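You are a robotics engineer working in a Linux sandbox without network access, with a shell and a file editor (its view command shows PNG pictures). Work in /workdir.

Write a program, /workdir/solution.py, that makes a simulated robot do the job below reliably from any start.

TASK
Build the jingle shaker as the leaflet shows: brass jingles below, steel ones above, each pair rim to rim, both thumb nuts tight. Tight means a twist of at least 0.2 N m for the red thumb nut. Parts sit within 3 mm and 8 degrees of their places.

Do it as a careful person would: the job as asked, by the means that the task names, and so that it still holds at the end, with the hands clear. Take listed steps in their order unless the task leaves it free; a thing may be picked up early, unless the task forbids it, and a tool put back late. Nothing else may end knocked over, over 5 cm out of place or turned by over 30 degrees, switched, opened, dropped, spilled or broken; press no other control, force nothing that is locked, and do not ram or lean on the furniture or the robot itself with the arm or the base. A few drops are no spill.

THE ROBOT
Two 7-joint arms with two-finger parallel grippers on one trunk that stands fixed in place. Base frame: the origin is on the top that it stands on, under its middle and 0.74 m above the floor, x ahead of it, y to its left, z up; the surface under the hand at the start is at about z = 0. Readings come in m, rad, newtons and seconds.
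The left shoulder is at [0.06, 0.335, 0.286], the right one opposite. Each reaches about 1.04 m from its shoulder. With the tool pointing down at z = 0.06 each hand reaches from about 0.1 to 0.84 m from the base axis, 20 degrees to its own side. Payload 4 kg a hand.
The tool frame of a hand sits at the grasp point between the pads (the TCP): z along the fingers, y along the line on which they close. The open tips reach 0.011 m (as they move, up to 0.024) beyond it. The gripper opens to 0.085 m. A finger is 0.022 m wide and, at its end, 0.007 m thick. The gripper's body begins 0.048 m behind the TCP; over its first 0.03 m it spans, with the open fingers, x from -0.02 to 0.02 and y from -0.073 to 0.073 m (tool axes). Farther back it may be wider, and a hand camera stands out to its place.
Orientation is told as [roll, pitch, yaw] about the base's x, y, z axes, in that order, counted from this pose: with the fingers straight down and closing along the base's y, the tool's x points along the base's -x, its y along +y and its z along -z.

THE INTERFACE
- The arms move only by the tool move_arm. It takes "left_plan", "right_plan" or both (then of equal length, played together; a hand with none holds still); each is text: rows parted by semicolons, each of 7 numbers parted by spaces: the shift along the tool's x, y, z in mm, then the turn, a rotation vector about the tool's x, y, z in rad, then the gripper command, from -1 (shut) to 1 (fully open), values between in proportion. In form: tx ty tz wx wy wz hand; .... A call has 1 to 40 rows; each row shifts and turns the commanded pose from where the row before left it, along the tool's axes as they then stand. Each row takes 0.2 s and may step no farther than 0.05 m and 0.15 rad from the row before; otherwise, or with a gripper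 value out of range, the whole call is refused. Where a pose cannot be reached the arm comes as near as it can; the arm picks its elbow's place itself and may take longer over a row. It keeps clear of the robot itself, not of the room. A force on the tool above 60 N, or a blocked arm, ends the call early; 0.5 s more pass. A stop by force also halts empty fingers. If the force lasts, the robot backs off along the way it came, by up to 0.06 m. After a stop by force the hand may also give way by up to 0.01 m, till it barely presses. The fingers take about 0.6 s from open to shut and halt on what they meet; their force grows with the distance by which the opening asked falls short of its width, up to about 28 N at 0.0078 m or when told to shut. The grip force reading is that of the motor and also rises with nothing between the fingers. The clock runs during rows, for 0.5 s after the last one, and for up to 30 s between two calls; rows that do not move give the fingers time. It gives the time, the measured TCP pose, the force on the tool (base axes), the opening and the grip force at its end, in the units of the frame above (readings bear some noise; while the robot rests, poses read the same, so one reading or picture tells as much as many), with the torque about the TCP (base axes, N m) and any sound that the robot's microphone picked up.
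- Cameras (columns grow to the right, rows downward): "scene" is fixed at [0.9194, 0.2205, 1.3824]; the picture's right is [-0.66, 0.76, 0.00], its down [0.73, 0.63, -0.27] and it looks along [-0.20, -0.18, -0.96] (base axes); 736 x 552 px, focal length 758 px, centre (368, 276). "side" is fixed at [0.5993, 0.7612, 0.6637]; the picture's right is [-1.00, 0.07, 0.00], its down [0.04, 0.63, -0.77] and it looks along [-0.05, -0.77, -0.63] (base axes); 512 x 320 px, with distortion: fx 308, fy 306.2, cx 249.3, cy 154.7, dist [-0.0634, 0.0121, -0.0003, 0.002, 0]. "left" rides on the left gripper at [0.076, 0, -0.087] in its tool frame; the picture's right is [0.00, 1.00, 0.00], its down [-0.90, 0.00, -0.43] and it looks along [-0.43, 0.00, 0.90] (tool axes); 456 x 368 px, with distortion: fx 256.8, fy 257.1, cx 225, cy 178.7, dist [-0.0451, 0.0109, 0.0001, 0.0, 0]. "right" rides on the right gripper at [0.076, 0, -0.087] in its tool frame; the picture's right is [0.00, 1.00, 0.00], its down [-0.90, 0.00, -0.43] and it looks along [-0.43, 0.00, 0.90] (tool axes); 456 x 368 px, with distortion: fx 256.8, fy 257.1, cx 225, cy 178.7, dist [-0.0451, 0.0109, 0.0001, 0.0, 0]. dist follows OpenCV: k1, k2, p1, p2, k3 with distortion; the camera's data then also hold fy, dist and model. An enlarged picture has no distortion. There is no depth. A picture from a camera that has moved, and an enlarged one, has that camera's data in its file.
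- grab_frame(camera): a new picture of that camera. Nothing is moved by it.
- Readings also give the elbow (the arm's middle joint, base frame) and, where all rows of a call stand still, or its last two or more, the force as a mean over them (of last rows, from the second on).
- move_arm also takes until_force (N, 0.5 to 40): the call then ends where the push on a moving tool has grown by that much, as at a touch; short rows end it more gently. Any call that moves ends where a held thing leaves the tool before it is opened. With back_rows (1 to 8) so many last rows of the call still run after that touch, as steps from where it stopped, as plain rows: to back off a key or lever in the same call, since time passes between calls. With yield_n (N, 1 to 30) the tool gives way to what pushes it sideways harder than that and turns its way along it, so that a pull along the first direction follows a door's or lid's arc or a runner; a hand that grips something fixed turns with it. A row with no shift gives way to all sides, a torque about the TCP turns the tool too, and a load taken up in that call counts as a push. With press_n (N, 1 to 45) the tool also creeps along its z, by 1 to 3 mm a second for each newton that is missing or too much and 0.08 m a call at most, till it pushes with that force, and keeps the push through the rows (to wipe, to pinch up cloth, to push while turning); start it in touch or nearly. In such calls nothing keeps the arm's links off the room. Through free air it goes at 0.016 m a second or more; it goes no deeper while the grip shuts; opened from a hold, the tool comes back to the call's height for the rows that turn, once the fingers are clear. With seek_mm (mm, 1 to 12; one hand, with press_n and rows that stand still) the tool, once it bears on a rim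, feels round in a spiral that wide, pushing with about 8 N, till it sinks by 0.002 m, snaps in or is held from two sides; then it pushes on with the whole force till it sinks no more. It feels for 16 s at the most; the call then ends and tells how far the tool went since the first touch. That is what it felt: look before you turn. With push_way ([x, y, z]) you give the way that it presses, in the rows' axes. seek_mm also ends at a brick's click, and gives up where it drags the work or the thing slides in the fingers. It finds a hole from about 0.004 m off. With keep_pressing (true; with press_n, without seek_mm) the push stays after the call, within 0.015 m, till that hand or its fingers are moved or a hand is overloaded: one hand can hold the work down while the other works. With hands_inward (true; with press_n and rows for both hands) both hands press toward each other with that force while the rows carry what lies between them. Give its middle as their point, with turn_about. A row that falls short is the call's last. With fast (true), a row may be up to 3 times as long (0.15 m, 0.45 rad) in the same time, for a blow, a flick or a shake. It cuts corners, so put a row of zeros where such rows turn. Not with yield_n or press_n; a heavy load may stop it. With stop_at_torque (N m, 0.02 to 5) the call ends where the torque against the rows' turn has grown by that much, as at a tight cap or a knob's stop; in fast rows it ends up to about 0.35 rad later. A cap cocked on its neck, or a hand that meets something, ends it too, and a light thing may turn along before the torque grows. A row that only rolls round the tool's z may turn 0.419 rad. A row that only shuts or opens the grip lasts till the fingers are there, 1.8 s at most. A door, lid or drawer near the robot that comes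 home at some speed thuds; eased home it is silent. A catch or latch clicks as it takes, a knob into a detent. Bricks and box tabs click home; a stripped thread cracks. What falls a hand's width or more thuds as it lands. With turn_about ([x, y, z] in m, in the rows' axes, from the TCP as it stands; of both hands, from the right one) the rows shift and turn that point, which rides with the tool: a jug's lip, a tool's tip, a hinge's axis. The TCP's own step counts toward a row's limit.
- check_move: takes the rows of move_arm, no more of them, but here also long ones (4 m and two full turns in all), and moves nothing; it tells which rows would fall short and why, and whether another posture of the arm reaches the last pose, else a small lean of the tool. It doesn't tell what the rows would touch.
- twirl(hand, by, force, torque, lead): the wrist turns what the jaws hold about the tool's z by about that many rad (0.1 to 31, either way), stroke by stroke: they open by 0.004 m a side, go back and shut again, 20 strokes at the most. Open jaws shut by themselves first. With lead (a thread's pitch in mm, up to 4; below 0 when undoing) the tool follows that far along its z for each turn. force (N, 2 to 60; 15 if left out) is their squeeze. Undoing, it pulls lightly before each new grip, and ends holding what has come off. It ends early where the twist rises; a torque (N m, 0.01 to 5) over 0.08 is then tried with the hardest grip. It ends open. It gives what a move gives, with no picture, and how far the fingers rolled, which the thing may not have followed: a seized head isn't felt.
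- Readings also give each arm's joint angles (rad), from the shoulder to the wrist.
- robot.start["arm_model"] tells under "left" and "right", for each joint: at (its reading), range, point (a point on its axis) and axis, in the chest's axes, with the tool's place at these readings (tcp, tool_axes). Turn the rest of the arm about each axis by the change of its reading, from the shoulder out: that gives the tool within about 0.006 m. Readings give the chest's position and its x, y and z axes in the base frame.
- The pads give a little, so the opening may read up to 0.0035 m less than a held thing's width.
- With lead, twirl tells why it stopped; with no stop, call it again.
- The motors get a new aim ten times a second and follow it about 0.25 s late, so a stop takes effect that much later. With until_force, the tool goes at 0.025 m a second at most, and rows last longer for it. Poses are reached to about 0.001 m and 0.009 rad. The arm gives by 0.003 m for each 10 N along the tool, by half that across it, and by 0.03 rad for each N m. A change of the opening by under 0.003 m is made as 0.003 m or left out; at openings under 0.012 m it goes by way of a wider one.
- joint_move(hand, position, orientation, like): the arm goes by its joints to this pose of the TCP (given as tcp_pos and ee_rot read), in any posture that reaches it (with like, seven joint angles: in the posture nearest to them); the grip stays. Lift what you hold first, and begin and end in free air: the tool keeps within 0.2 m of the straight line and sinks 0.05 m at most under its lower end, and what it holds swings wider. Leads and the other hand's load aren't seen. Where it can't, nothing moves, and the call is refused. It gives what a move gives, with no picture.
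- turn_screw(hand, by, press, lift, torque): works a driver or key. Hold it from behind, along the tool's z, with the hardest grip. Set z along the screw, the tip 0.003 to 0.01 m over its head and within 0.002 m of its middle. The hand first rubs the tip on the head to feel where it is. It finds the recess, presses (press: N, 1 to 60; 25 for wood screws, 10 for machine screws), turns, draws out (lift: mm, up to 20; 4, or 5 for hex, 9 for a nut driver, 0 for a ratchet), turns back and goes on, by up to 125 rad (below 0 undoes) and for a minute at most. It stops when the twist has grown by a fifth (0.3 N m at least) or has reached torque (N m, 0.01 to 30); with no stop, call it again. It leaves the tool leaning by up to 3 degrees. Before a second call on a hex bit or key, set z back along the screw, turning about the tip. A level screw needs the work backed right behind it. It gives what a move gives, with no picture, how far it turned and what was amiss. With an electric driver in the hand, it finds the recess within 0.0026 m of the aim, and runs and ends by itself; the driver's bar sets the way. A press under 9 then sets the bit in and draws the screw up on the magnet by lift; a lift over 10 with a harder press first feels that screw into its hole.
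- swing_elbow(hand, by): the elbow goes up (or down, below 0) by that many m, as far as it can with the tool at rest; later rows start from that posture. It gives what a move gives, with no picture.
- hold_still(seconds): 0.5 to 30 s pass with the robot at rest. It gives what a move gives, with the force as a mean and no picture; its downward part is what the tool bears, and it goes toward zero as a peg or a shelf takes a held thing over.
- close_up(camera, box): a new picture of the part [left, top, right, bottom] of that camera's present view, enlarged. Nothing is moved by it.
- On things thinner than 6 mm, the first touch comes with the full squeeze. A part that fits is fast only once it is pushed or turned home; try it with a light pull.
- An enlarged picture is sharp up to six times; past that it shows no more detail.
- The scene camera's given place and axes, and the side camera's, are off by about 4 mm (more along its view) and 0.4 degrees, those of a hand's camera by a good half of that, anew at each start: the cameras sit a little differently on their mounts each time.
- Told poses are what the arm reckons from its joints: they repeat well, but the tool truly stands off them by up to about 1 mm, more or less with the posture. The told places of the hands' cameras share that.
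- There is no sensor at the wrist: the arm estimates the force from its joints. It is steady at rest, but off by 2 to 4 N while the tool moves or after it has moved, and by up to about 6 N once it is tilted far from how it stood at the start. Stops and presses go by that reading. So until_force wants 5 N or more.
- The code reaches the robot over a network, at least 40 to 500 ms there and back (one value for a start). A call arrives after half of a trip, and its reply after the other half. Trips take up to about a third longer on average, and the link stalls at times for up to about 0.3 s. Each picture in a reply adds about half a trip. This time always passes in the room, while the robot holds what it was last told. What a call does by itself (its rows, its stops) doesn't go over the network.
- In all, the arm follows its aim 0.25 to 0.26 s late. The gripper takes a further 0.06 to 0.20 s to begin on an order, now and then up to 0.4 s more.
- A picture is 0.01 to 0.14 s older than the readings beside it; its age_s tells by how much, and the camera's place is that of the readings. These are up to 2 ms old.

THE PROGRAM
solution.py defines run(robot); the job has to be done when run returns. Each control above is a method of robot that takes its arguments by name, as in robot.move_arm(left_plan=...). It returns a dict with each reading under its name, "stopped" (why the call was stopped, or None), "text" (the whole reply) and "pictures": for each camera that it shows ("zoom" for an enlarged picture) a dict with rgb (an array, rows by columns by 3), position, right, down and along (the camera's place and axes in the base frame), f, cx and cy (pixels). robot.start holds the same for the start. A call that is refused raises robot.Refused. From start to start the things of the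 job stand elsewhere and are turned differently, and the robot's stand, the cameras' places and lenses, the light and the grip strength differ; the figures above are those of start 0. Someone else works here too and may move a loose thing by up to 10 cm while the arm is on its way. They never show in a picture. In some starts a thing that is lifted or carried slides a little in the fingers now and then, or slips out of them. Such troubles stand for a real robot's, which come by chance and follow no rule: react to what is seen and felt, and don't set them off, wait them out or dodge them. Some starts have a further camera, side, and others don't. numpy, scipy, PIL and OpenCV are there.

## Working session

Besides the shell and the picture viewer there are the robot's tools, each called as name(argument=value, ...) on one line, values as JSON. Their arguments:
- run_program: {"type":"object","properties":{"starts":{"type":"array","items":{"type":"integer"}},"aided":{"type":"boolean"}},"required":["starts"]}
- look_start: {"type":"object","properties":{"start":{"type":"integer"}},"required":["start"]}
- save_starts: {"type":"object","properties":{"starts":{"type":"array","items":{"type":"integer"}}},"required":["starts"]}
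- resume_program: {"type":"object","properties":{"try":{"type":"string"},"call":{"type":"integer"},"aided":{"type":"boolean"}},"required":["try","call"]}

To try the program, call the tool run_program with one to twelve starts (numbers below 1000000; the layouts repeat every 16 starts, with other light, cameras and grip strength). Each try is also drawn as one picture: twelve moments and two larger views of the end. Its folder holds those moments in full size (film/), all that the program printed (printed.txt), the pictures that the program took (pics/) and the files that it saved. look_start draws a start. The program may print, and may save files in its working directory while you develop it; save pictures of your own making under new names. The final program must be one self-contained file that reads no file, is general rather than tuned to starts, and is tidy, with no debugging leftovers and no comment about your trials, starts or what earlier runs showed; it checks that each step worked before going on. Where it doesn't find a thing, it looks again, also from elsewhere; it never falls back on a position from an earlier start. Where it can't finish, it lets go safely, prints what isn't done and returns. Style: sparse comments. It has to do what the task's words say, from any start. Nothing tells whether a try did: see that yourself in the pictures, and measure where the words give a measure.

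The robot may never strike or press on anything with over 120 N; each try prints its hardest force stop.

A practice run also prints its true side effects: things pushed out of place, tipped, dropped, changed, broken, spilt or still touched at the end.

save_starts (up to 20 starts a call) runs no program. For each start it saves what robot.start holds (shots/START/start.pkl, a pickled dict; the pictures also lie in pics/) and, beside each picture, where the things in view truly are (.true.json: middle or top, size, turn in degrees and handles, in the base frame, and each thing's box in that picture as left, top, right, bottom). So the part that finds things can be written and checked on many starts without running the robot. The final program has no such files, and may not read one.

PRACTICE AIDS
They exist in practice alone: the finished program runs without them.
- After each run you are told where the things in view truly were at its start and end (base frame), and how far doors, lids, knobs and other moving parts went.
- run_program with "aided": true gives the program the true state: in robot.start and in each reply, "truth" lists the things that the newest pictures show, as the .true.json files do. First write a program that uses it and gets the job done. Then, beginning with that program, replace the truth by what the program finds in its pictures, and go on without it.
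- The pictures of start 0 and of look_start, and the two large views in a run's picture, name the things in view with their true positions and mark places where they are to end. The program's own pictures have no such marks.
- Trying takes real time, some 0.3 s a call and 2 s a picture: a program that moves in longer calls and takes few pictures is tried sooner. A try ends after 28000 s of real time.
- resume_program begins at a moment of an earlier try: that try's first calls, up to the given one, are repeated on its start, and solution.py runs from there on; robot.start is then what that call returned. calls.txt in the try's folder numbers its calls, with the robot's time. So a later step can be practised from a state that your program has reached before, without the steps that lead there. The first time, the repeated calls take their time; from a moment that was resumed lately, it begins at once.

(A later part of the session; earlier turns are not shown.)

```bash
cd /workdir && cat src/h_bench.py; cat lg.sh; cat dry.py; cat resume.py
```

```text
LAYERS = [("brass", "cup", PINS, 0.0234), ("brass", "dome", PINS, 0.024), ("black", "spacer", BOLTS, 0.044),
          ("yellow", "rail", (0.0,), 0.054), ("steel", "cup", PINS, 0.0594), ("steel", "dome", PINS, 0.06),
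          ("black", "spacer", BOLTS, 0.08), ("green", "rail", (0.0,), 0.09), ("red", "nut", BOLTS, 0.1118)]
SEATS = [Body(kind, s * X + z * UP, EYE3, colour) for colour, kind, posts, z in LAYERS for s in posts]
HANDLE = Body("handle", 0.194 * X + BAR_TOP * UP)
NUT_HOME, LEAD, TIGHT = 0.105, 0.001 / (2 * np.pi), 0.2


class Bench:
    """What is known of the table, and how to look at it and move over it."""

    def __init__(self, robot):
        self.robot = robot
        self.arms = [Arm(robot, "left"), Arm(robot, "right")]
        self.frame, self.stack, self.loose, self.lost, self.unsure, self.tight = None, [], [], None, None, 0
        self.leaflet, self.rests, self.duds, self.shunned = np.zeros((0, 3)), np.zeros((0, 4)), [], []
        self.table = np.zeros(GRID.shape[:2], bool)
        self.bare = self.table.copy()
        self.scene_mount = np.zeros(6)

    def other(self, arm):
        return self.arms[arm is self.arms[0]]

    def lacking(self, colour):
        return sum(seat.colour == colour for seat in SEATS[len(self.stack):])

    def likely(self):
        """The best of the loose things, of each colour no more than there can be."""
        ranked = sorted(self.loose, key=lambda part: -part.score - part.checked)
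        return [part for k, part in enumerate(ranked)
                if part.score > 0.55 and sum(each.colour == part.colour for each in ranked[:k]) < self.lacking(part.colour)]

    def obstacles(self, arm, but=None, neighbour=True):
        things = [balls(self.leaflet, 0.02), balls(line(0 * UP, 0.7 * UP, 12)[0], 0.06), self.rests]
        things += [balls(line(each.shoulder * FLAT, each.shoulder, 8)[0], 0.055) for each in self.arms]
        things += [balls(self.other(arm).shoulder + line(-0.1 * UP, 0.25 * UP, 10)[0], 0.07)]
        things += [part.spheres() + [0, 0, 0, 0.003] for part in self.likely() if part is not but]
        things += [self.frame.spheres()] if self.frame else []
        things += [self.other(arm).spheres() + [0, 0, 0, 0.02]] if neighbour else []
        return np.vstack(things)

    def travel(self, arm, p, R, but=None):
        """Up to a safe height, across, and down to a pose; higher where something is in the way."""
        arm.raise_elbow()
        boxes, obstacles = envelope(arm.width, arm.held), self.obstacles(arm, but)
        start, routes = (arm.aim_p, arm.aim_R), []
        for lift in (0.0, 0.05, 0.1, 0.15, 0.2, 0.25):
            ends = []
            for q, S in (start, (p, R)):
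                heights = np.linspace(max(q[2], SAFE + lowest(S, boxes)), max(q[2], SAFE + lowest(S, boxes) + lift), 9)
                ends.append(max(((np.r_[q[:2], z], S) for z in heights),
                                key=lambda pose: pose[0][2] - 10 * max(arm.posture(*pose)[0] - 0.71, 0)))
            way = arm.path(*ends, 0.03 if arm.held else 0.045)
            q, S = (np.array(each) for each in zip(*way))
            cost = 4 * lift + (0.1 * arm.strain(q, S) + crowding(q, S, boxes, obstacles, 0.008)).max()
            routes.append((cost, ends, way))
            if cost < 4 * lift + 0.3:
                break
        cost, ends, way = min(routes, key=lambda route: route[0])
        LOG.say("  travel", arm.name, p, "cost %.1f" % cost, len(routes))  # dev
        rise = arm.path(start, ends[0], 0.02) if size(ends[0][0] - start[0]) > 0.001 else []
        low = np.r_[p[:2], max(p[2], SAFE + lowest(R, boxes))]
        arm.glide(rise + way + arm.path(ends[1], (low, R), 0.025))
        if low[2] > p[2] + 0.001:
            arm.go(p, R, 0.005, until_force=25)

    def rest_pose(self, arm, aside=False):
        p = np.array([0.25, 0.645 * arm.side, 0.4] if aside else [0.47, 0.42 * arm.side, 0.39])
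        return p, tool(bearing(p - arm.shoulder) + np.pi)

    def park(self, arm, aside=False):
        p, R = self.rest_pose(arm, aside)
        if size(arm.p - p) > 0.02:
            self.travel(arm, p, R)
            if abs(arm.joints[2]) > 1.3 and not arm.held and self.other(arm).p[1] * arm.side < 0:
                arm.unwind()
                self.travel(arm, p, R)

    def clash(self, arm, p, R):
        """A penalty for a pose that comes near the other arm at rest."""
        return over(-gap_between(arm.spheres(p, R), self.other(arm).spheres(*self.rest_pose(self.other(arm)))), -0.06, 0.06)

    def make_room(self, arm, p, R):
        self.park(self.other(arm), arm.name == "right" and self.clash(arm, p, R) + self.clash(arm, arm.p, arm.R) > 0)

    def park_both(self):
        for arm in sorted(self.arms, key=lambda arm: arm.p[1] * arm.side):
            self.park(arm)

    def wake(self):
        """Brings both arms from wherever they start to their resting posture."""
        for arm in self.arms:
            arm.opening = 0.06
            arm.go(np.r_[arm.p[:2], max(arm.p[2], 0.36)])
        for arm in self.arms:
            self.park(arm)

    def scene_view(self):
        view = View(self.robot.grab_frame(camera="scene")["pictures"]["scene"], self.scene_mount)
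        LOG.view(None, view)  # dev
        return view.without([cloud for arm in self.arms for cloud in arm.outline()])

    def sweep(self):
        """Pictures from the hands, high over the table."""
        views = []
        for arm in self.arms:
            for x, y, pitch in ((0.47, 0.42, 0.0), (0.62, 0.3, 0.45), (0.56, 0.05, 0.3), (0.42, 0.12, 0.0)):
                p = np.array([x, y * arm.side, 0.34])
                self.travel(arm, p, tool(bearing(p - arm.shoulder) + np.pi, pitch))
                views.append(arm.photo().without(arm.load(0.003) + self.other(arm).outline()))
            self.park(arm)
        return views

    def survey(self, thorough=False):
        """Finds roughly where everything is, from the scene camera and if need be from the hands."""
        self.park_both()
        charts = [Chart(view) for view in [self.scene_view()] + (self.sweep() if thorough else [])]
        for chart in charts:
            self.table |= ndimage.binary_dilation(chart.table(), iterations=4)
        self.bare = charts[0].maps["table"] * charts[0].seen > 0.5
        frame = next((f for f in (chart.frame(self.table) for chart in charts) if f.score > 0.72), None)
        leaflet = frame and next((card for score, card in (chart.leaflet(frame.p) for chart in charts) if score > 0.6), None)
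        LOG.say("survey", thorough, frame and (frame.score, frame.p, bearing(frame.R[:, 0])), leaflet is not None)  # dev
        if not thorough and (frame is None or leaflet is None and not len(self.leaflet)):
            return self.survey(True)
        if frame is None:
            raise Setback("the frame is not to be seen")
        if leaflet is not None:
            self.leaflet = leaflet
            for arm in self.arms:
                arm.hazards = leaflet[leaflet[:, 2] > 0.1]
        if not self.frame or size(frame.world(0.2 * X) - self.frame.world(0.2 * X)) + size(frame.p - self.frame.p) > 0.025:
            frame.stack, self.frame = self.stack, frame
        self.list_parts(charts)

    def list_parts(self, charts):
        found, columns = [], [lattice([-0.07, -0.07, 0.0], [0.07, 0.07, 0.7])]
        columns += [arm.shoulder * FLAT + lattice([-0.05, -0.05, 0.0], [0.05, 0.05, 0.3]) for arm in self.arms]
        handle = self.frame.world(lattice([0.12, -0.017, 0.0], [0.22, 0.017, BAR_TOP]))
        placed = [seat.carried(self.frame.p, self.frame.R) for seat in self.stack]
        likes = {"brass": ("yellow",), "black": ("steel", "yellow", "green")}
        for colour in ("yellow", "green", "brass", "steel", "black", "red"):
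            if not self.lacking(colour):
                continue
            clouds = columns + [part.hull(0.003) for part in placed + found if part.colour in (colour, *likes.get(colour, ()))]
            clouds += [self.leaflet] + ([handle] if colour == "red" else [self.frame.hull()] if colour == "black" else [])
            for chart in charts:
                find = chart.rails if COLOUR_KINDS[colour] == ("rail",) else chart.discs
                for part in find(colour, self.table, clouds):
                    twins = [old for old in found if old.colour == colour and size(old.middle - part.middle) < 0.018]
                    found = [old for old in found if old not in twins] + [best(twins + [part])]
        for k, part in enumerate(found):
            for old in self.loose:
                if old.colour == part.colour and size((old.middle - part.middle) * FLAT) < 0.008:
                    found[k] = old if old.checked else best([part, old])
        self.loose = found
        if not len(self.rests):
            rests = [part.world(lattice([-0.082, -0.024, -0.01], [0.082, 0.024, -0.01], (2, 7, 1)))
                     for part in found if part.kind == "rail"]
            self.rests = balls(np.vstack(rests + [np.zeros((0, 3))]) * FLAT + 0.012 * UP, 0.009)
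        LOG.say("loose", *["%s %.2f (%.3f %.3f);" % (b.colour, b.score, *b.middle[:2]) for b in found])  # dev

    def look(self, arm, target, distance, roll=None):
        arm.opening = arm.opening if arm.held else 0.056
        cost, p, R = vantage(arm, target, distance, self.obstacles(arm, neighbour=False), roll)
        if cost > 3 * HOPELESS:
            raise Setback("there is no place to look from")
        self.make_room(arm, p, R)
        self.travel(arm, p, R)
        arm.go(p, R, rest=1)

    def sight_frame(self, view):
        """The frame in a wide view, near where it was thought to be."""
        guess = self.frame.placed()
        guess.marks = [part for part in self.stack if part.colour == "green"]
        frame = refine([view], guess, **ON_TABLE, widths=(4.0, 3.0, 2.0, 1.5))
        if frame.score < 0.6:
            turned = (guess.placed(R=turn(UP * a) @ guess.R) for a in np.arange(-8, 9) * 0.012)
            frame = best([frame, refine([view], best(match(view, body, 0.025) for body in turned), **ON_TABLE)])
        LOG.fit("sight_frame", frame, view, self.frame)  # dev
        if frame.score < 0.45:
            raise Setback("the frame is not where it was")
        return self.frame.placed(frame.p, frame.R)

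    def calibrate(self, arm):
        """Fits the camera's mounting and the frame's pose to views from three sides."""
        wide, close = [], []
        for roll in (-1.4, 0.0, 1.4):
            self.look(arm, self.frame.world(0.05 * UP), 0.26, roll)
            wide.append(arm.photo(self.frame.world(0.05 * UP), 0.15))
            self.frame = self.sight_frame(wide[-1])
            close += [arm.photo(self.frame.world(s * X + 0.095 * UP), 0.025) for s in BOLTS]
        frame = refine(wide, self.frame, **ON_TABLE, widths=(14.0, 9.0, 5.0, 3.0, 2.0), remount=True)
        for view in close:
            view.remount(wide[0].mount)
        frame = refine(wide + close, frame, **ON_TABLE, widths=(6.0, 4.0, 3.0, 2.0, 1.5), remount=True)
        worst = min(refine([view], frame, 1e-6, 1e-6, widths=(1.5,)).score for view in wide)
        LOG.say("calibrate", arm.name, wide[0].mount * 1000, frame.p, bearing(frame.R[:, 0]), frame.score, worst)  # dev
        if worst < 0.45:
            raise Setback("the views of the frame do not agree")
        arm.mount, self.frame = wide[0].mount, frame

    def align_scene(self):
        self.park_both()
        view = self.scene_view()
        fit = refine([view], self.frame, 1e-6, 1e-6, widths=(9.0, 6.0, 4.0, 2.0), remount=True)
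        LOG.say("scene mount", view.mount * 1000, fit.score)  # dev
        if fit.score > 0.35:
            self.scene_mount = view.mount
        self.list_parts([Chart(view)])
#!/bin/bash
# lg.sh RUN START from to
sed -n "$3,$4p" /workdir/runs/$(printf %03d $1)_start$2/log.txt | sed -E -e 's/\] \[[-0-9 ]*\] F/] F/' -e 's/ Tz [-0-9.]* / /' -e 's/  +/ /g' -e 's/\[ /[/g' | cut -c1-${5:-190}
import sys,time,json; sys.path.insert(0,'/workdir')
from sol import *
class R:
    class Refused(Exception): pass
L=pickle.load(open('/workdir/layouts.pkl','rb'))
LY={0:((0.70,0.30),0.1),1:((0.69,0.30),0.0),2:((0.71,0.33),0.2),4:((0.72,0.28),0.1),8:((0.54,0.18),1.4),11:((0.63,0.09),1.5),14:((0.68,0.27),0.2)}
NT={0:((0.35,0.21),0.55,3.2),2:((0.37,0.25),1.05,3.2),12:((0.36,0.27),1.05,3.2),6:((0.67,0.11),0.5,0)}
said=[]
LOG.say=lambda *a:said.append(a)
def setup(s):
    r=R(); r.start=pickle.load(open('shots/%d/start.pkl'%s,'rb')); J=Job(r); l=L[s]
    J.frame=Body('frame',*l['frame']); J.frame.stack=J.stack; J.leaflet=l['leaflet']; J.rests=l['rests']; J.bare=l['bare']; J.table=l['table']
    for a in J.arms:
        a.hazards=J.leaflet[J.leaflet[:,2]>0.1]; a.p,a.R=J.rest_pose(a); a.rebase(); a.elbow=a.posture(a.p,a.R)[1]; a.opening=a.width=0.05
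    for t in json.load(open('shots/%d/pics/000_scene.true.json'%s))['things']:
        if 'jingle' in t['name'] and 'leaf' not in t['name']:
            k='dome' if t['tilt']>90 else 'cup'
            J.loose.append(Body(k,[*t['centre'][:2],0.02 if k=='dome' else 0.0273],EYE3,t['name'].split()[0]))
    for c,n in (('black',4),('red',2),('yellow',1),('green',1)):
        for k,cc,p,Rr,sc in [b for b in l['loose'] if b[1]==c and b[4]>0.6][:n]:
            b=Body(k,p,Rr,c); b.p[2]={'black':0.026,'red':0.015}.get(c,0.031)+(0.009 if c in('black','red') and abs(p[1]-0.24)<0.08 and p[0]<0.68 else 0)
            if c=='black' and s in LY and size(p[:2]-LY[s][0])<0.02:
                ax=heading(LY[s][1]); b=Body(k,np.r_[p[:2],0.01]+0.013*ax,turn(np.pi/2*across(ax)),c)
            if c=='red' and s in NT and size(p[:2]-NT[s][0])<0.02:
                b=Body(k,np.r_[p[:2],0.019],turn(NT[s][1]*across(heading(NT[s][2]))),c)
            J.loose.append(b)
    for b in J.loose: b.score=1
    return J
if __name__=='__main__':
  for s in eval(sys.argv[1]):
    J=setup(s); t=time.time(); out=[]
    cal=[vantage(a,J.frame.world(0.05*UP),0.26,J.obstacles(a,neighbour=False),roll)[0] for a in J.arms for roll in (-1.4,0,1.4)]
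    for seat in SEATS:
        c=[b for b in J.loose if (b.kind,b.colour)==(seat.kind,seat.colour)]
        if not c: out.append('-'); J.stack.append(seat); continue
        b=min(c,key=lambda b:size(b.p-J.frame.p)); txt=seat.kind[0]+':'
        vc=min(vantage(a,b.middle,0.3 if b.kind=='rail' else 0.21,J.obstacles(a,neighbour=False))[0] for a in J.arms)
        if vc>3: txt+='v%.0f '%vc
        for _ in range(4):
            said.clear()
            try: arm,hold,spot=J.next_carry(b,J.goal(seat))
            except Setback as e: txt+='FAIL(%.0f,%.0f)'%(said[0][1],said[1][1]); break
            J.loose.remove(b)
            if spot is None: txt+='%s%.1f'%(arm.name[0],said[0][1])+('p%.2f'%(np.pi-hold.tilt) if np.pi-hold.tilt>0.01 and hold.tilt>0.01 else ''); break
            txt+='(%.0f)%s%.1fp%.2f>'%(said[0][1],arm.name[0],said[1][1],np.pi-hold.tilt); b=spot; b.laid=True; b.score=1; J.loose.append(b)
        out.append(txt); J.stack.append(seat)
    st=[]
    for nuts in ((J.stack[-1],[J.stack[-2]]),(J.stack[-2],[HANDLE,J.stack[-1]])):
        said.clear(); J.stances(*nuts); st.append(min(said[0][1]))
    print(s,'cal',np.round(cal,1),' '.join(out),st,'t%.0f'%(time.time()-t),flush=True)
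import sys,glob,re
# usage: python resume.py RUN SEAT [index]  -> builds solution.py that resumes there
run,seat=sys.argv[1],int(sys.argv[2]); k=int(sys.argv[3]) if len(sys.argv)>3 else 0
from dev import rundir
import pickle,os
d=rundir(run)
f=sorted(glob.glob(d+'/state_%02d_*.pkl'%seat),key=os.path.getmtime)[k]; st=pickle.load(open(f,'rb'))
calls=[l.split() for l in open(d+'/calls.txt') if l[0].isdigit()]
c=[int(l[0]) for l in calls if abs(float(l[1])-st['t'])<0.06 and l[3]=='move_arm']
print('try',os.path.basename(d),'call',c)
open('/tmp/extra.py','w').write("""
def _prep(self):
    st=pickle.load(open(%r,'rb'))
    for a,m in zip(self.arms,st['mounts']): a.mount=m; a.hazards=st['leaflet'][st['leaflet'][:,2]>0.1]
    self.frame=Body('frame',*st['frame']); self.frame.stack=self.stack; self.stack+=[s.placed(s.p.copy()) for s in SEATS[:st['n']]]
    self.scene_mount,self.rests,self.leaflet=st['scene'],st['rests'],st['leaflet']
    self.survey()
Job.prepare=_prep
"""%f)
os.system('python /workdir/build.py /tmp/extra.py '+' '.join(sys.argv[4:]))
```

```bash
cd /workdir && ./lg.sh 24 74 355 445 170
```

```text
 r 419.3 [0.2138 0.2467 0.0762] e [-0.1 -0.3 0.1] F [-2.4 1.1 -0.8] w 0.046 0.1 q [1.3 0.9 -0. 1.3 -0. 1. -0.4] ed 11 gap 47 
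 r 421.6 [0.2139 0.2467 0.046 ] e [0. -0.3 -0.1] F [-0.4 0.4 -0.4] w 0.046 0.1 q [1.3 0.9 -0. 1.3 -0. 0.9 -0.4] ed 11 gap 43 
 r 423.3 [0.2139 0.2467 0.0461] e [0. -0.3 0. ] F [-0.8 -0.2 -0.5] w 0.0323 39.0 q [1.3 0.9 -0. 1.3 -0. 0.9 -0.4] ed 12 gap 43 
 r 424.8 [0.214 0.2464 0.066 ] e [0.1 -0.6 -0.1] F [-2.9 -0.4 -3.9] w 0.0323 39.4 q [1.3 0.9 -0. 1.3 -0. 0.9 -0.4] ed 11 gap 45 
 travel left [0.47 0.42 0.39] cost 0.1 1
 l 427.0 [0.3753 0.5165 0.3947] e [-0.4 0. 0.4] F [-0.2 -1.7 -1. ] w 0.0555 0.1 q [0. 0.1 0.6 1.5 -0.1 1.6 0.1] ed 28 gap 411 
 l 428.4 [0.4701 0.4195 0.39 ] e [0.1 -0.5 0. ] F [-0.5 -1.9 -0.9] w 0.0555 0.0 q [0.1 0.3 0.5 1.3 -0.1 1.6 0.1] ed 37 gap 410 
 travel right [0.5304 0.0471 0.1757] cost 0.0 1
 r 430.3 [0.2636 0.2155 0.1486] e [1. -0.6 0.6] F [-2.3 -2.1 -0.5] w 0.0323 39.6 q [1.2 0.8 -0. 1.2 -0. 1.1 -0.4] ed 10 gap 54 
 r 432.2 [0.4087 0.1241 0.1635] e [-0. 0.2 0.4] F [-0.8 0.6 -1.8] w 0.0323 39.0 q [0.9 0.7 0. 1.2 -0.1 1.2 -0.2] ed 4 gap 55 
 r 434.0 [0.5308 0.047 0.1763] e [0.4 -0.1 0.6] F [-2. 0.1 -0.5] w 0.0323 39.5 q [0.7 0.8 0.1 1.1 -0.1 1.3 -0.1] ed 8 gap 53 
 r 435.1 [0.5306 0.0474 0.1761] e [0.2 0.3 0.4] F [-2.1 0.2 -0.9] w 0.0323 39.6 q [0.7 0.8 0.1 1.1 -0.1 1.3 -0.1] ed 8 gap 53 
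 FIT sight_frame #81 frame None score 0.65 [471.5 64.6 0. ] d [-1. 1.1 -0. ] tilt 0.0 yaw -148.28
 FIT hold #81 rail yellow score 0.84 [529.9 48.2 161. ] d [-0.6 0.8 -1.4] tilt 0.8 yaw -147.09
 FIT post #82 frame None score 0.58 [471.4 64.8 0. ] d [-1.1 1.3 -0. ] tilt 0.0 yaw -148.15
 travel right [0.4124 -0.0282 0.1757] cost 0.0 1
 r 437.5 [0.4121 -0.0283 0.1761] e [-0.3 -0.1 0.4] F [-2.1 -0.7 -0.8] w 0.0323 39.6 q [0.8 0.5 0.1 1.7 -0. 1. -0.1] ed 5 gap 71 
 r 438.6 [0.4124 -0.0282 0.176 ] e [-0. -0. 0.3] F [-1.9 -0.9 -0.8] w 0.0323 39.5 q [0.8 0.5 0.1 1.7 -0. 1. -0.1] ed 6 gap 71 
 FIT bolt #83 frame None score 0.69 [471.8 62.4 0. ] d [0.3 -2.4 0. ] tilt 0.0 yaw -148.31
NOTE bolt 0.6873 0.217 0.5045
 r 440.8 [0.4724 0.0635 0.1756] e [-0.2 0.5 -0.1] F [-1.2 0.7 -0.9] w 0.0323 39.2 q [0.8 0.7 0.1 1.2 -0. 1.2 -0.2] ed 5 gap 57 
 r 442.6 [0.4727 0.0632 0.129 ] e [0.1 0.2 -0.1] F [-1.1 -0.7 -1.8] w 0.0323 39.1 q [0.8 0.8 0.1 1.3 -0. 1.1 -0.2] ed 5 gap 54 
 r 444.5 [0.4732 0.0636 0.1261] e [0.6 0.6 6. ] F [-3.4 -2.5 7.3] w 0.0323 39.2 q [0.8 0.8 0.1 1.3 -0. 1.1 -0.2] ed 5 gap 54 
 r 453.2 [0.4726 0.0633 0.114 ] e [0. 0.3 6.9] F [-2.9 -1.1 0.5] w 0.0319 39.1 q [0.8 0.8 0. 1.3 -0.1 1. -0.2] ed 4 gap 53 stopped in row 38 (right hand): the force on th
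 FIT hold #84 rail yellow score 0.90 [471.7 63.9 99.6] d [0.3 -0.2 0.7] tilt 6.8 yaw -147.56
NOT ON stopped in row 38 (right hand): the force on the tool changed by as much as was asked; the commanded pose now lies on the row's line, as far along as the tool got 
 r 455.2 [0.4733 0.0633 0.157 ] e [0.7 0. 0.5] F [-1.1 0.4 -3.1] w 0.0319 38.9 q [0.8 0.7 0. 1.3 -0. 1.1 -0.2] ed 4 gap 56 
 travel right [0.532 0.0472 0.2043] cost 0.0 1
 r 456.7 [0.5324 0.047 0.2041] e [0.4 -0.2 -0.2] F [-1.8 -0.2 0.5] w 0.0319 38.7 q [0.7 0.9 0. 0.8 -0.1 1.6 -0.1] ed 4 gap 48 
 r 457.7 [0.5321 0.0473 0.204 ] e [0.1 0.1 -0.3] F [-2. -0.2 0.5] w 0.0319 38.8 q [0.7 0.9 0. 0.8 -0.1 1.6 -0.1] ed 4 gap 48 
 FIT sight_frame #85 frame None score 0.65 [473.9 62.5 0. ] d [2. -1.5 0. ] tilt 0.0 yaw -146.18
 FIT hold #85 rail yellow score 0.82 [529.5 46.9 189. ] d [-0.3 -0.1 -0.8] tilt 0.2 yaw -147.56
 FIT post #86 frame None score 0.52 [474.4 61.8 0. ] d [2.5 -2.2 0. ] tilt 0.0 yaw -145.51
 travel right [0.4132 -0.0269 0.2043] cost 0.0 1
 r 460.1 [0.4127 -0.0264 0.2037] e [-0.5 0.5 -0.6] F [-1.5 0.6 -2. ] w 0.0319 38.3 q [0.7 0.5 0. 1.5 -0. 1.2 -0.1] ed 1 gap 69 
 r 461.2 [0.4131 -0.0263 0.2042] e [-0.1 0.6 -0.1] F [-1.2 0.4 -2.8] w 0.0319 39.3 q [0.7 0.5 0. 1.5 -0. 1.2 -0.1] ed 2 gap 69 
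 FIT bolt #87 frame None score 0.00 [474.4 61.8 0. ] d [0. 0. 0.] tilt 0.0 yaw -145.51
NOTE bolt 0.0 0.216 0.0
 r 463.3 [0.4774 0.0626 0.2039] e [0.4 0.3 -0.4] F [-1.9 0.4 -2.7] w 0.0319 39.3 q [0.7 0.8 0. 1. -0. 1.5 -0.1] ed 4 gap 53 
 r 465.8 [0.4769 0.0624 0.1292] e [-0.1 0.1 0.2] F [-0.9 0.4 -0.9] w 0.0319 38.3 q [0.7 0.9 0. 1.1 -0. 1.3 -0.1] ed 4 gap 50 
 r 467.6 [0.4773 0.0627 0.1258] e [0.3 0.4 5.8] F [-2.8 -2.3 7.3] w 0.0319 38.7 q [0.7 0.9 0. 1.1 -0. 1.3 -0.1] ed 4 gap 50 
 r 475.6 [0.4769 0.0635 0.1257] e [-0.1 1.2 18.7] F [0.2 0.8 -0.8] w 0.0319 38.6 q [0.7 0.9 0. 1.1 -0. 1.3 -0.1] ed 4 gap 49 stopped in row 36 (right hand): the force on 
 FIT hold #88 rail yellow score 0.89 [474.8 63.2 111.5] d [0.5 0.1 0.8] tilt 0.4 yaw -145.30
NOT ON stopped in row 36 (right hand): the force on the tool changed by as much as was asked; the commanded pose now lies on the row's line, as far along as the tool got 
 r 477.5 [0.4765 0.0628 0.1704] e [-0.4 -0.7 0.1] F [-1.1 0.1 -1.7] w 0.0319 38.2 q [0.7 0.8 0. 1.1 -0. 1.4 -0.1] ed 4 gap 52 
 travel right [0.5349 0.0472 0.2061] cost 0.0 1
 r 479.0 [0.5351 0.0469 0.2056] e [0.2 -0.3 -0.5] F [-0.3 0.8 -0.6] w 0.0319 38.6 q [0.7 0.9 0. 0.8 -0. 1.6 -0.1] ed 5 gap 47 
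 r 480.1 [0.5351 0.0471 0.2065] e [0.2 -0.1 0.4] F [-1.3 0.4 -0.6] w 0.0319 38.7 q [0.7 0.9 0. 0.8 -0. 1.6 -0.1] ed 4 gap 47 
 FIT sight_frame #89 frame None score 0.76 [470.5 65.9 0. ] d [-4. 4.1 0. ] tilt 0.0 yaw -146.41
 travel right [0.5307 0.0504 0.2061] cost 0.0 1
 r 481.5 [0.5308 0.0503 0.2062] e [0.1 -0.1 0.1] F [-1.4 0.5 -1. ] w 0.0319 38.2 q [0.7 0.9 0. 0.8 -0. 1.6 -0.1] ed 4 gap 48 
 r 482.6 [0.5307 0.0503 0.2059] e [0. -0.1 -0.2] F [-1.2 0.5 -1. ] w 0.0319 38.8 q [0.7 0.9 0. 0.8 -0. 1.6 -0.1] ed 4 gap 48 
 FIT sight_frame #90 frame None score 0.78 [470.7 66. 0. ] d [0.2 0.1 0. ] tilt 0.0 yaw -146.30
 FIT hold #90 rail yellow score 0.85 [527.9 50. 191.3] d [-0.6 0.1 -0.4] tilt 0.2 yaw -146.61
 FIT post #91 frame None score 0.78 [470.8 66.1 0. ] d [0.3 0.2 0. ] tilt 0.0 yaw -146.27
 travel right [0.4134 -0.0261 0.2061] cost 0.0 1
 r 485.1 [0.4128 -0.0255 0.206 ] e [-0.6 0.6 -0.1] F [-2.6 -0.8 -2.8] w 0.0319 38.5 q [0.7 0.5 -0. 1.5 -0. 1.2 -0.1] ed 4 gap 69 
 r 486.2 [0.4131 -0.0255 0.2058] e [-0.3 0.6 -0.3] F [-2.5 -0.8 -2.8] w 0.0319 38.3 q [0.7 0.5 -0. 1.5 -0. 1.2 -0.1] ed 4 gap 69 
 FIT bolt #92 frame None score 0.83 [469.8 67.5 0. ] d [-1. 1.4 0. ] tilt 0.0 yaw -146.31
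NOTE bolt 0.8316 0.2161 -0.4793
 r 488.3 [0.4726 0.0674 0.2058] e [0.3 0.5 -0.3] F [-1.9 -0.1 -1. ] w 0.0319 38.8 q [0.7 0.8 -0. 1. -0. 1.5 -0.2] ed 6 gap 53 
 r 490.8 [0.472 0.0667 0.1288] e [-0.3 -0.2 0.2] F [-1.5 -1.2 -1.4] w 0.0319 38.6 q [0.7 0.9 -0. 1.1 -0. 1.3 -0.2] ed 6 gap 50 
 r 492.7 [0.4727 0.0671 0.1253] e [0.4 0.2 5.7] F [-1. -0.7 6.8] w 0.0319 38.7 q [0.7 0.9 -0. 1.1 -0. 1.3 -0.2] ed 6 gap 49 
 r 500.9 [0.4717 0.0674 0.1084] e [-0.6 0.5 1.8] F [-0.8 -0.3 0.9] w 0.0319 39.0 q [0.7 0.9 -0. 1.1 -0. 1.2 -0.2] ed 7 gap 48 
 FIT hold #93 rail yellow score 0.87 [469.4 67.2 94.3] d [0.4 -0. 0.5] tilt 2.9 yaw -146.50
NOT ON True 0.0008 0.0428
 r 503.1 [0.4721 0.0669 0.1662] e [-0.2 -0. 0.9] F [-2. -1. -1.3] w 0.0319 39.1 q [0.7 0.8 -0. 1.1 -0. 1.4 -0.2] ed 6 gap 52 
 travel right [0.5299 0.0502 0.1951] cost 0.0 1
 r 504.5 [0.5299 0.0497 0.1962] e [-0. -0.5 1.1] F [-1.5 -0.5 -0.3] w 0.0319 39.5 q [0.7 0.9 -0. 0.9 -0. 1.5 -0.1] ed 5 gap 51 
 r 505.9 [0.5293 0.0506 0.1952] e [-0.6 0.4 0.1] F [-1.5 -0.3 -1.1] w 0.0319 38.9 q [0.7 0.9 -0. 0.9 -0. 1.5 -0.1] ed 5 gap 51 
 FIT sight_frame #94 frame None score 0.77 [468.4 65.5 0. ] d [-1.9 -1.3 0. ] tilt 0.0 yaw -146.56
 FIT hold #94 rail yellow score 0.84 [527.5 50.4 180.8] d [-0.1 -0.4 -0.3] tilt 0.5 yaw -146.71
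 FIT post #95 frame None score 0.77 [468.7 65.3 0. ] d [-1.6 -1.6 0. ] tilt 0.0 yaw -146.22
 travel right [0.4119 -0.0251 0.1951] cost 0.0 1
 r 508.4 [0.4114 -0.0244 0.1948] e [-0.5 0.7 -0.3] F [-0.4 -0.3 -0.3] w 0.0319 39.2 q [0.7 0.5 0. 1.5 -0. 1.2 -0.1] ed 4 gap 70 
 r 509.4 [0.4117 -0.0243 0.1947] e [-0.2 0.8 -0.4] F [-0.4 -0.2 -0.3] w 0.0319 38.5 q [0.7 0.5 0. 1.5 -0. 1.2 -0.1] ed 4 gap 70 
 FIT bolt #96 frame None score 0.82 [467.5 66.8 0. ] d [-1.2 1.5 0. ] tilt 0.0 yaw -146.59
NOTE bolt 0.8214 0.2161 -0.6997
 r 511.6 [0.4696 0.0667 0.1951] e [-0.4 0.8 -0. ] F [-1.5 -0.8 -1.2] w 0.0319 39.4 q [0.8 0.8 0. 1.1 -0. 1.4 -0.2] ed 4 gap 55 
 r 513.8 [0.4701 0.0659 0.1287] e [0.1 0. 0.2] F [1.4 1.3 -1.6] w 0.0319 38.8 q [0.8 0.8 0. 1.2 -0. 1.2 -0.2] ed 5 gap 52 
 r 515.7 [0.4697 0.0658 0.1197] e [-0.3 -0.1 0.2] F [-1.2 -0.3 -2. ] w 0.0319 38.8 q [0.8 0.8 0. 1.2 -0. 1.2 -0.2] ed 5 gap 51 
 r 524.0 [0.4697 0.0661 0.1073] e [-0.3 0.2 0.8] F [-1.9 0.2 1.2] w 0.0319 38.4 q [0.8 0.8 0. 1.2 -0. 1.2 -0.2] ed 4 gap 50 
 FIT hold #97 rail yellow score 0.87 [468.2 66.4 92.6] d [0. 0.4 -0.2] tilt 3.5 yaw -146.97
NOT ON False 0.0007 0.0567
 r 525.9 [0.4703 0.0661 0.1531] e [0.3 0.2 0.3] F [-0.8 0.3 -0.2] w 0.0319 38.1 q [0.8 0.8 0. 1.2 -0. 1.2 -0.2] ed 5 gap 53 
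 travel right [0.5266 0.0488 0.1809] cost 0.0 1
 r 527.4 [0.5269 0.0486 0.1806] e [0.3 -0.2 -0.3] F [-2.5 0.4 -3. ] w 0.0319 38.8 q [0.7 0.8 0. 1. -0. 1.3 -0.1] ed 4 gap 54 
 r 528.5 [0.5267 0.0488 0.1808] e [0.1 0. -0.1] F [-2.5 0.4 -3.1] w 0.0319 39.2 q [0.7 0.8 0. 1. -0. 1.3 -0.1] ed 4 gap 54 
 FIT sight_frame #98 frame None score 0.80 [467.2 64.5 0. ] d [-0.7 -1.9 -0. ] tilt 0.0 yaw -147.05
 FIT hold #98 rail yellow score 0.83 [525.6 49.6 166.2] d [-0.3 -0.1 0.1] tilt 0.4 yaw -146.93
 FIT post #99 frame None score 0.77 [467.4 64.4 0. ] d [-0.6 -2. 0. ] tilt 0.0 yaw -146.94
```

```bash
cd /workdir && python ov.py 24.74 "[81,82,83,90,91,92]" 3 1.2 && cat src/e_locate.py && cat ov.py
```

```text
COLOUR_KINDS = {"brass": ("cup", "dome"), "steel": ("cup", "dome"), "black": ("spacer",), "red": ("nut",),
                "yellow": ("rail",), "green": ("rail",)}
LEANING = [(0.25, 8), (0.5, 8), (0.8, 12), (1.15, 16)]
# Likely and less likely tilts of a resting part, each with the number of directions to try.
TILTS = {"cup": ([(0.0, 1)], LEANING), "dome": ([(0.0, 1)], LEANING), "spacer": ([(0.0, 1), (np.pi / 2, 17)], LEANING),
         "nut": ([(0.0, 1), (np.pi, 1)], LEANING + [(np.pi / 2, 32), (2.3, 12), (2.8, 8)])}
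ON_TABLE = dict(shift=[0.002, 0.002, 1e-6], spin=[1e-6, 1e-6, 0.01])


def best(bodies):
    return max(bodies, key=lambda body: body.score)


def guesses(view, rough, leaning):
    """Poses in which a part may rest on the line of sight to its rough place."""
    for kind in COLOUR_KINDS[rough.colour]:
        if kind == "rail":
            leans = [a * X for a in (-0.4, 0.4)] + [a * Y for a in np.arange(-4, 5) * 0.08] if leaning else [0 * X]
            turns = [rough.R @ turn(UP * a) @ turn(lean) for a in np.arange(-7, 8) * 0.012 for lean in leans]
        else:
            leans = [tilt * heading(2 * np.pi * k / n) for tilt, n in TILTS[kind][leaning] for k in range(n)]
            turns = [body.R for lean in leans for body in spins(Body(kind, 0 * UP, turn(lean)))]
        for R, floor in itertools.product(turns, (0.0, TRAY_TOP) + (() if kind in ("nut", "spacer") else (0.021,))):
            body = Body(kind, 0 * UP, R, rough.colour)
            body.perch = rough.perch
            height = rough.perch + floor + body.middle[2] - body.hull()[:, 2].min()
            yield body.placed(view.slide(rough.middle, height) - body.middle)


def fit_part(views, part):
    spin = [0.1, 0.03, 0.02] if part.kind == "rail" else [0.08, 0.08, 0.2 * (part.kind == "nut")]
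    return refine(views, part, 0.002, spin, part.R, (5.0, 3.0, 2.0, 1.5))


def locate(view, rough, span):
    """The pose of the part that shows near a rough place: likely tilts first, then others, then finer steps."""
    found = rough.placed(score=0.0)
    for leaning, step in ((False, 0.0), (True, 0.0), (True, 0.15), (True, 0.15), (True, 0.08)):
        if step:
            matches = [match(view, found.placed(R=found.R @ turn(step * heading(a))), 0.004) for a in range(6)]
        else:
            matches = sorted((match(view, body, span) for body in guesses(view, rough, leaning)), key=lambda m: -m.score)
        fits = [fit_part([view], body) for body in [m for m in matches if paint_of(view, m)][:6]]
        found = best([found] + [fit for fit in fits if paint_of(view, fit)])
        if found.score > 0.7:
            break
    return found


def paint_of(view, part):
    """The colour that a part shows, or None if it shows none that parts of its kind come in."""
    lo, hi = part.bounds()
    uv = view.px(part.world(lattice(0.8 * lo + 0.2 * hi, 0.2 * lo + 0.8 * hi, (8, 8, 3))))
    if not view.shows(uv).any():
        return None
    r, g, b = np.log(view.sample(view.rgb, uv[view.shows(uv)]) + 4).T
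    if part.kind == "nut":
        underside = (view.p - part.p) @ part.R[:, 2] < 0
        return "red" if np.mean((r - g > 0.25) & (g - b < 0.6 * (r - g))) > (0.25 if underside else 0.6) else None
    if part.kind == "spacer":
        return "black" if np.mean((np.ptp([r, g, b], axis=0) < 0.65) & (g < np.log(155))) > 0.6 else None
    if part.kind == "rail":
        return "green" if np.median(g - r) > 0.15 else "yellow"
    if abs(unit(view.p - part.p) @ part.R[:, 2]) < 0.3:
        return None
    return "brass" if np.median(r - b) > 0.45 else "steel"


def ledges(view, part):
    """Obstacles for the tray, where its wood shows round a part that touches the table."""
    points = part.middle * FLAT + lattice([-0.05, -0.05, TRAY_TOP], [0.05, 0.05, TRAY_TOP], (26, 26, 1))
    uv = view.px(points)
    r, g, _ = view.sample(view.rgb, uv).T
    wood = view.without([part.hull(0.002)]).shows(uv) & (r > 1.1 * g) & (floor_under(part) == 0)
    return balls(points[wood] + 0.0015 * UP, 0.0)


def spins(part):
    return [part.placed(R=part.R @ turn(UP * a)) for a in ((0, 0.21, 0.42) if part.kind == "nut" else (0,))]


def find_again(view, part, span):
    return best(fit_part([view], match(view, guess, span)) for guess in spins(part))


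def find_held(view, part, R):
    """The pose of a part between the pads of a hand with axes R; it may have slid or swung there."""
    axes = np.column_stack([np.cross(R[:, 1], part.R[:, 2]), R[:, 1], part.R[:, 2]])
    spin = [0.03, 0.06, {"nut": 0.2, "rail": 0.01}.get(part.kind, 0.0)]

    def fit(guess):
        return refine([view], guess, [0.002, 0.001, 0.002], spin, axes, (5.0, 3.0, 2.0, 1.5))

    found = best(fit(match(view, guess, 0.002, R)) for guess in spins(part))
    if found.score < 0.65:
        step = 0.04 if part.kind == "rail" else 0.15
        swung = (guess.placed(R=turn(a * step * R[:, 1]) @ guess.R) for guess in spins(part) for a in range(-5, 6))
        matches = sorted((match(view, guess, 0.012, R[:, [0, 2, 1]]) for guess in swung), key=lambda m: -m.score)
        found = best([found] + [fit(guess) for guess in matches[:4]])
    return found
# usage: python ov.py RUN "[n,...]" [cols] [scale] [raw]
import sys; sys.path.insert(0,'/workdir')
from sol import *
def getview(log,n):
    d=[d for d in log if d.get('n')==n and 'jpg' in d][0]
    v=View(dict(d,rgb=cv2.imdecode(d['jpg'],1)),d['mount']); v.d=d; v.n=n
    if 'tcp' in d:
        v=v.without([d['tcp']+lattice(lo-0.0004,hi+0.0004,(3,3,3))@d['R'].T for lo,hi in hand_boxes(d['w'])[:9]])
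    return v
def getfits(log,n):
    out=[]
    for d in log:
        if d.get('n')==n and 'fit' in d:
            b=Body(d['kind'],d['p'],d['R'],d['colour']); b.score=d['score']; b.stack=[Body(k,p) for k,p in d['stack']]; b.tag=d['fit']
            b.ref=Body(d['ref_kind'],d['ref_p'],d['ref_R'],d['colour']); b.ref.stack=b.stack; out.append(b)
    return out
def overlay(v,bodies,s=1):
    im=cv2.resize((v.rgb*(1-0.25*v.hidden[...,None])).astype(np.uint8),None,fx=s,fy=s,interpolation=cv2.INTER_CUBIC)
    for b in bodies:
        P=b.edges(v.p)[0]; im=draw(v,P[v.shows(v.px(P))],(0,255,255) if b.kind=='nut' else (255,0,255),im,s)
    return im
if __name__=='__main__':
    log=load(sys.argv[1]); ims=[];lab=[]
    for n in eval(sys.argv[2]):
        v=getview(log,n); f=getfits(log,n)
        ims.append(overlay(v,[] if 'raw' in sys.argv else f,456/v.w)); lab.append('#%d '%n+' '.join('%s %.2f'%(b.tag,b.score) for b in f))
    sheet(ims,cols=int(sys.argv[3]) if len(sys.argv)>3 else 4,labels=lab,scale=float(sys.argv[4]) if len(sys.argv)>4 else 1)
```

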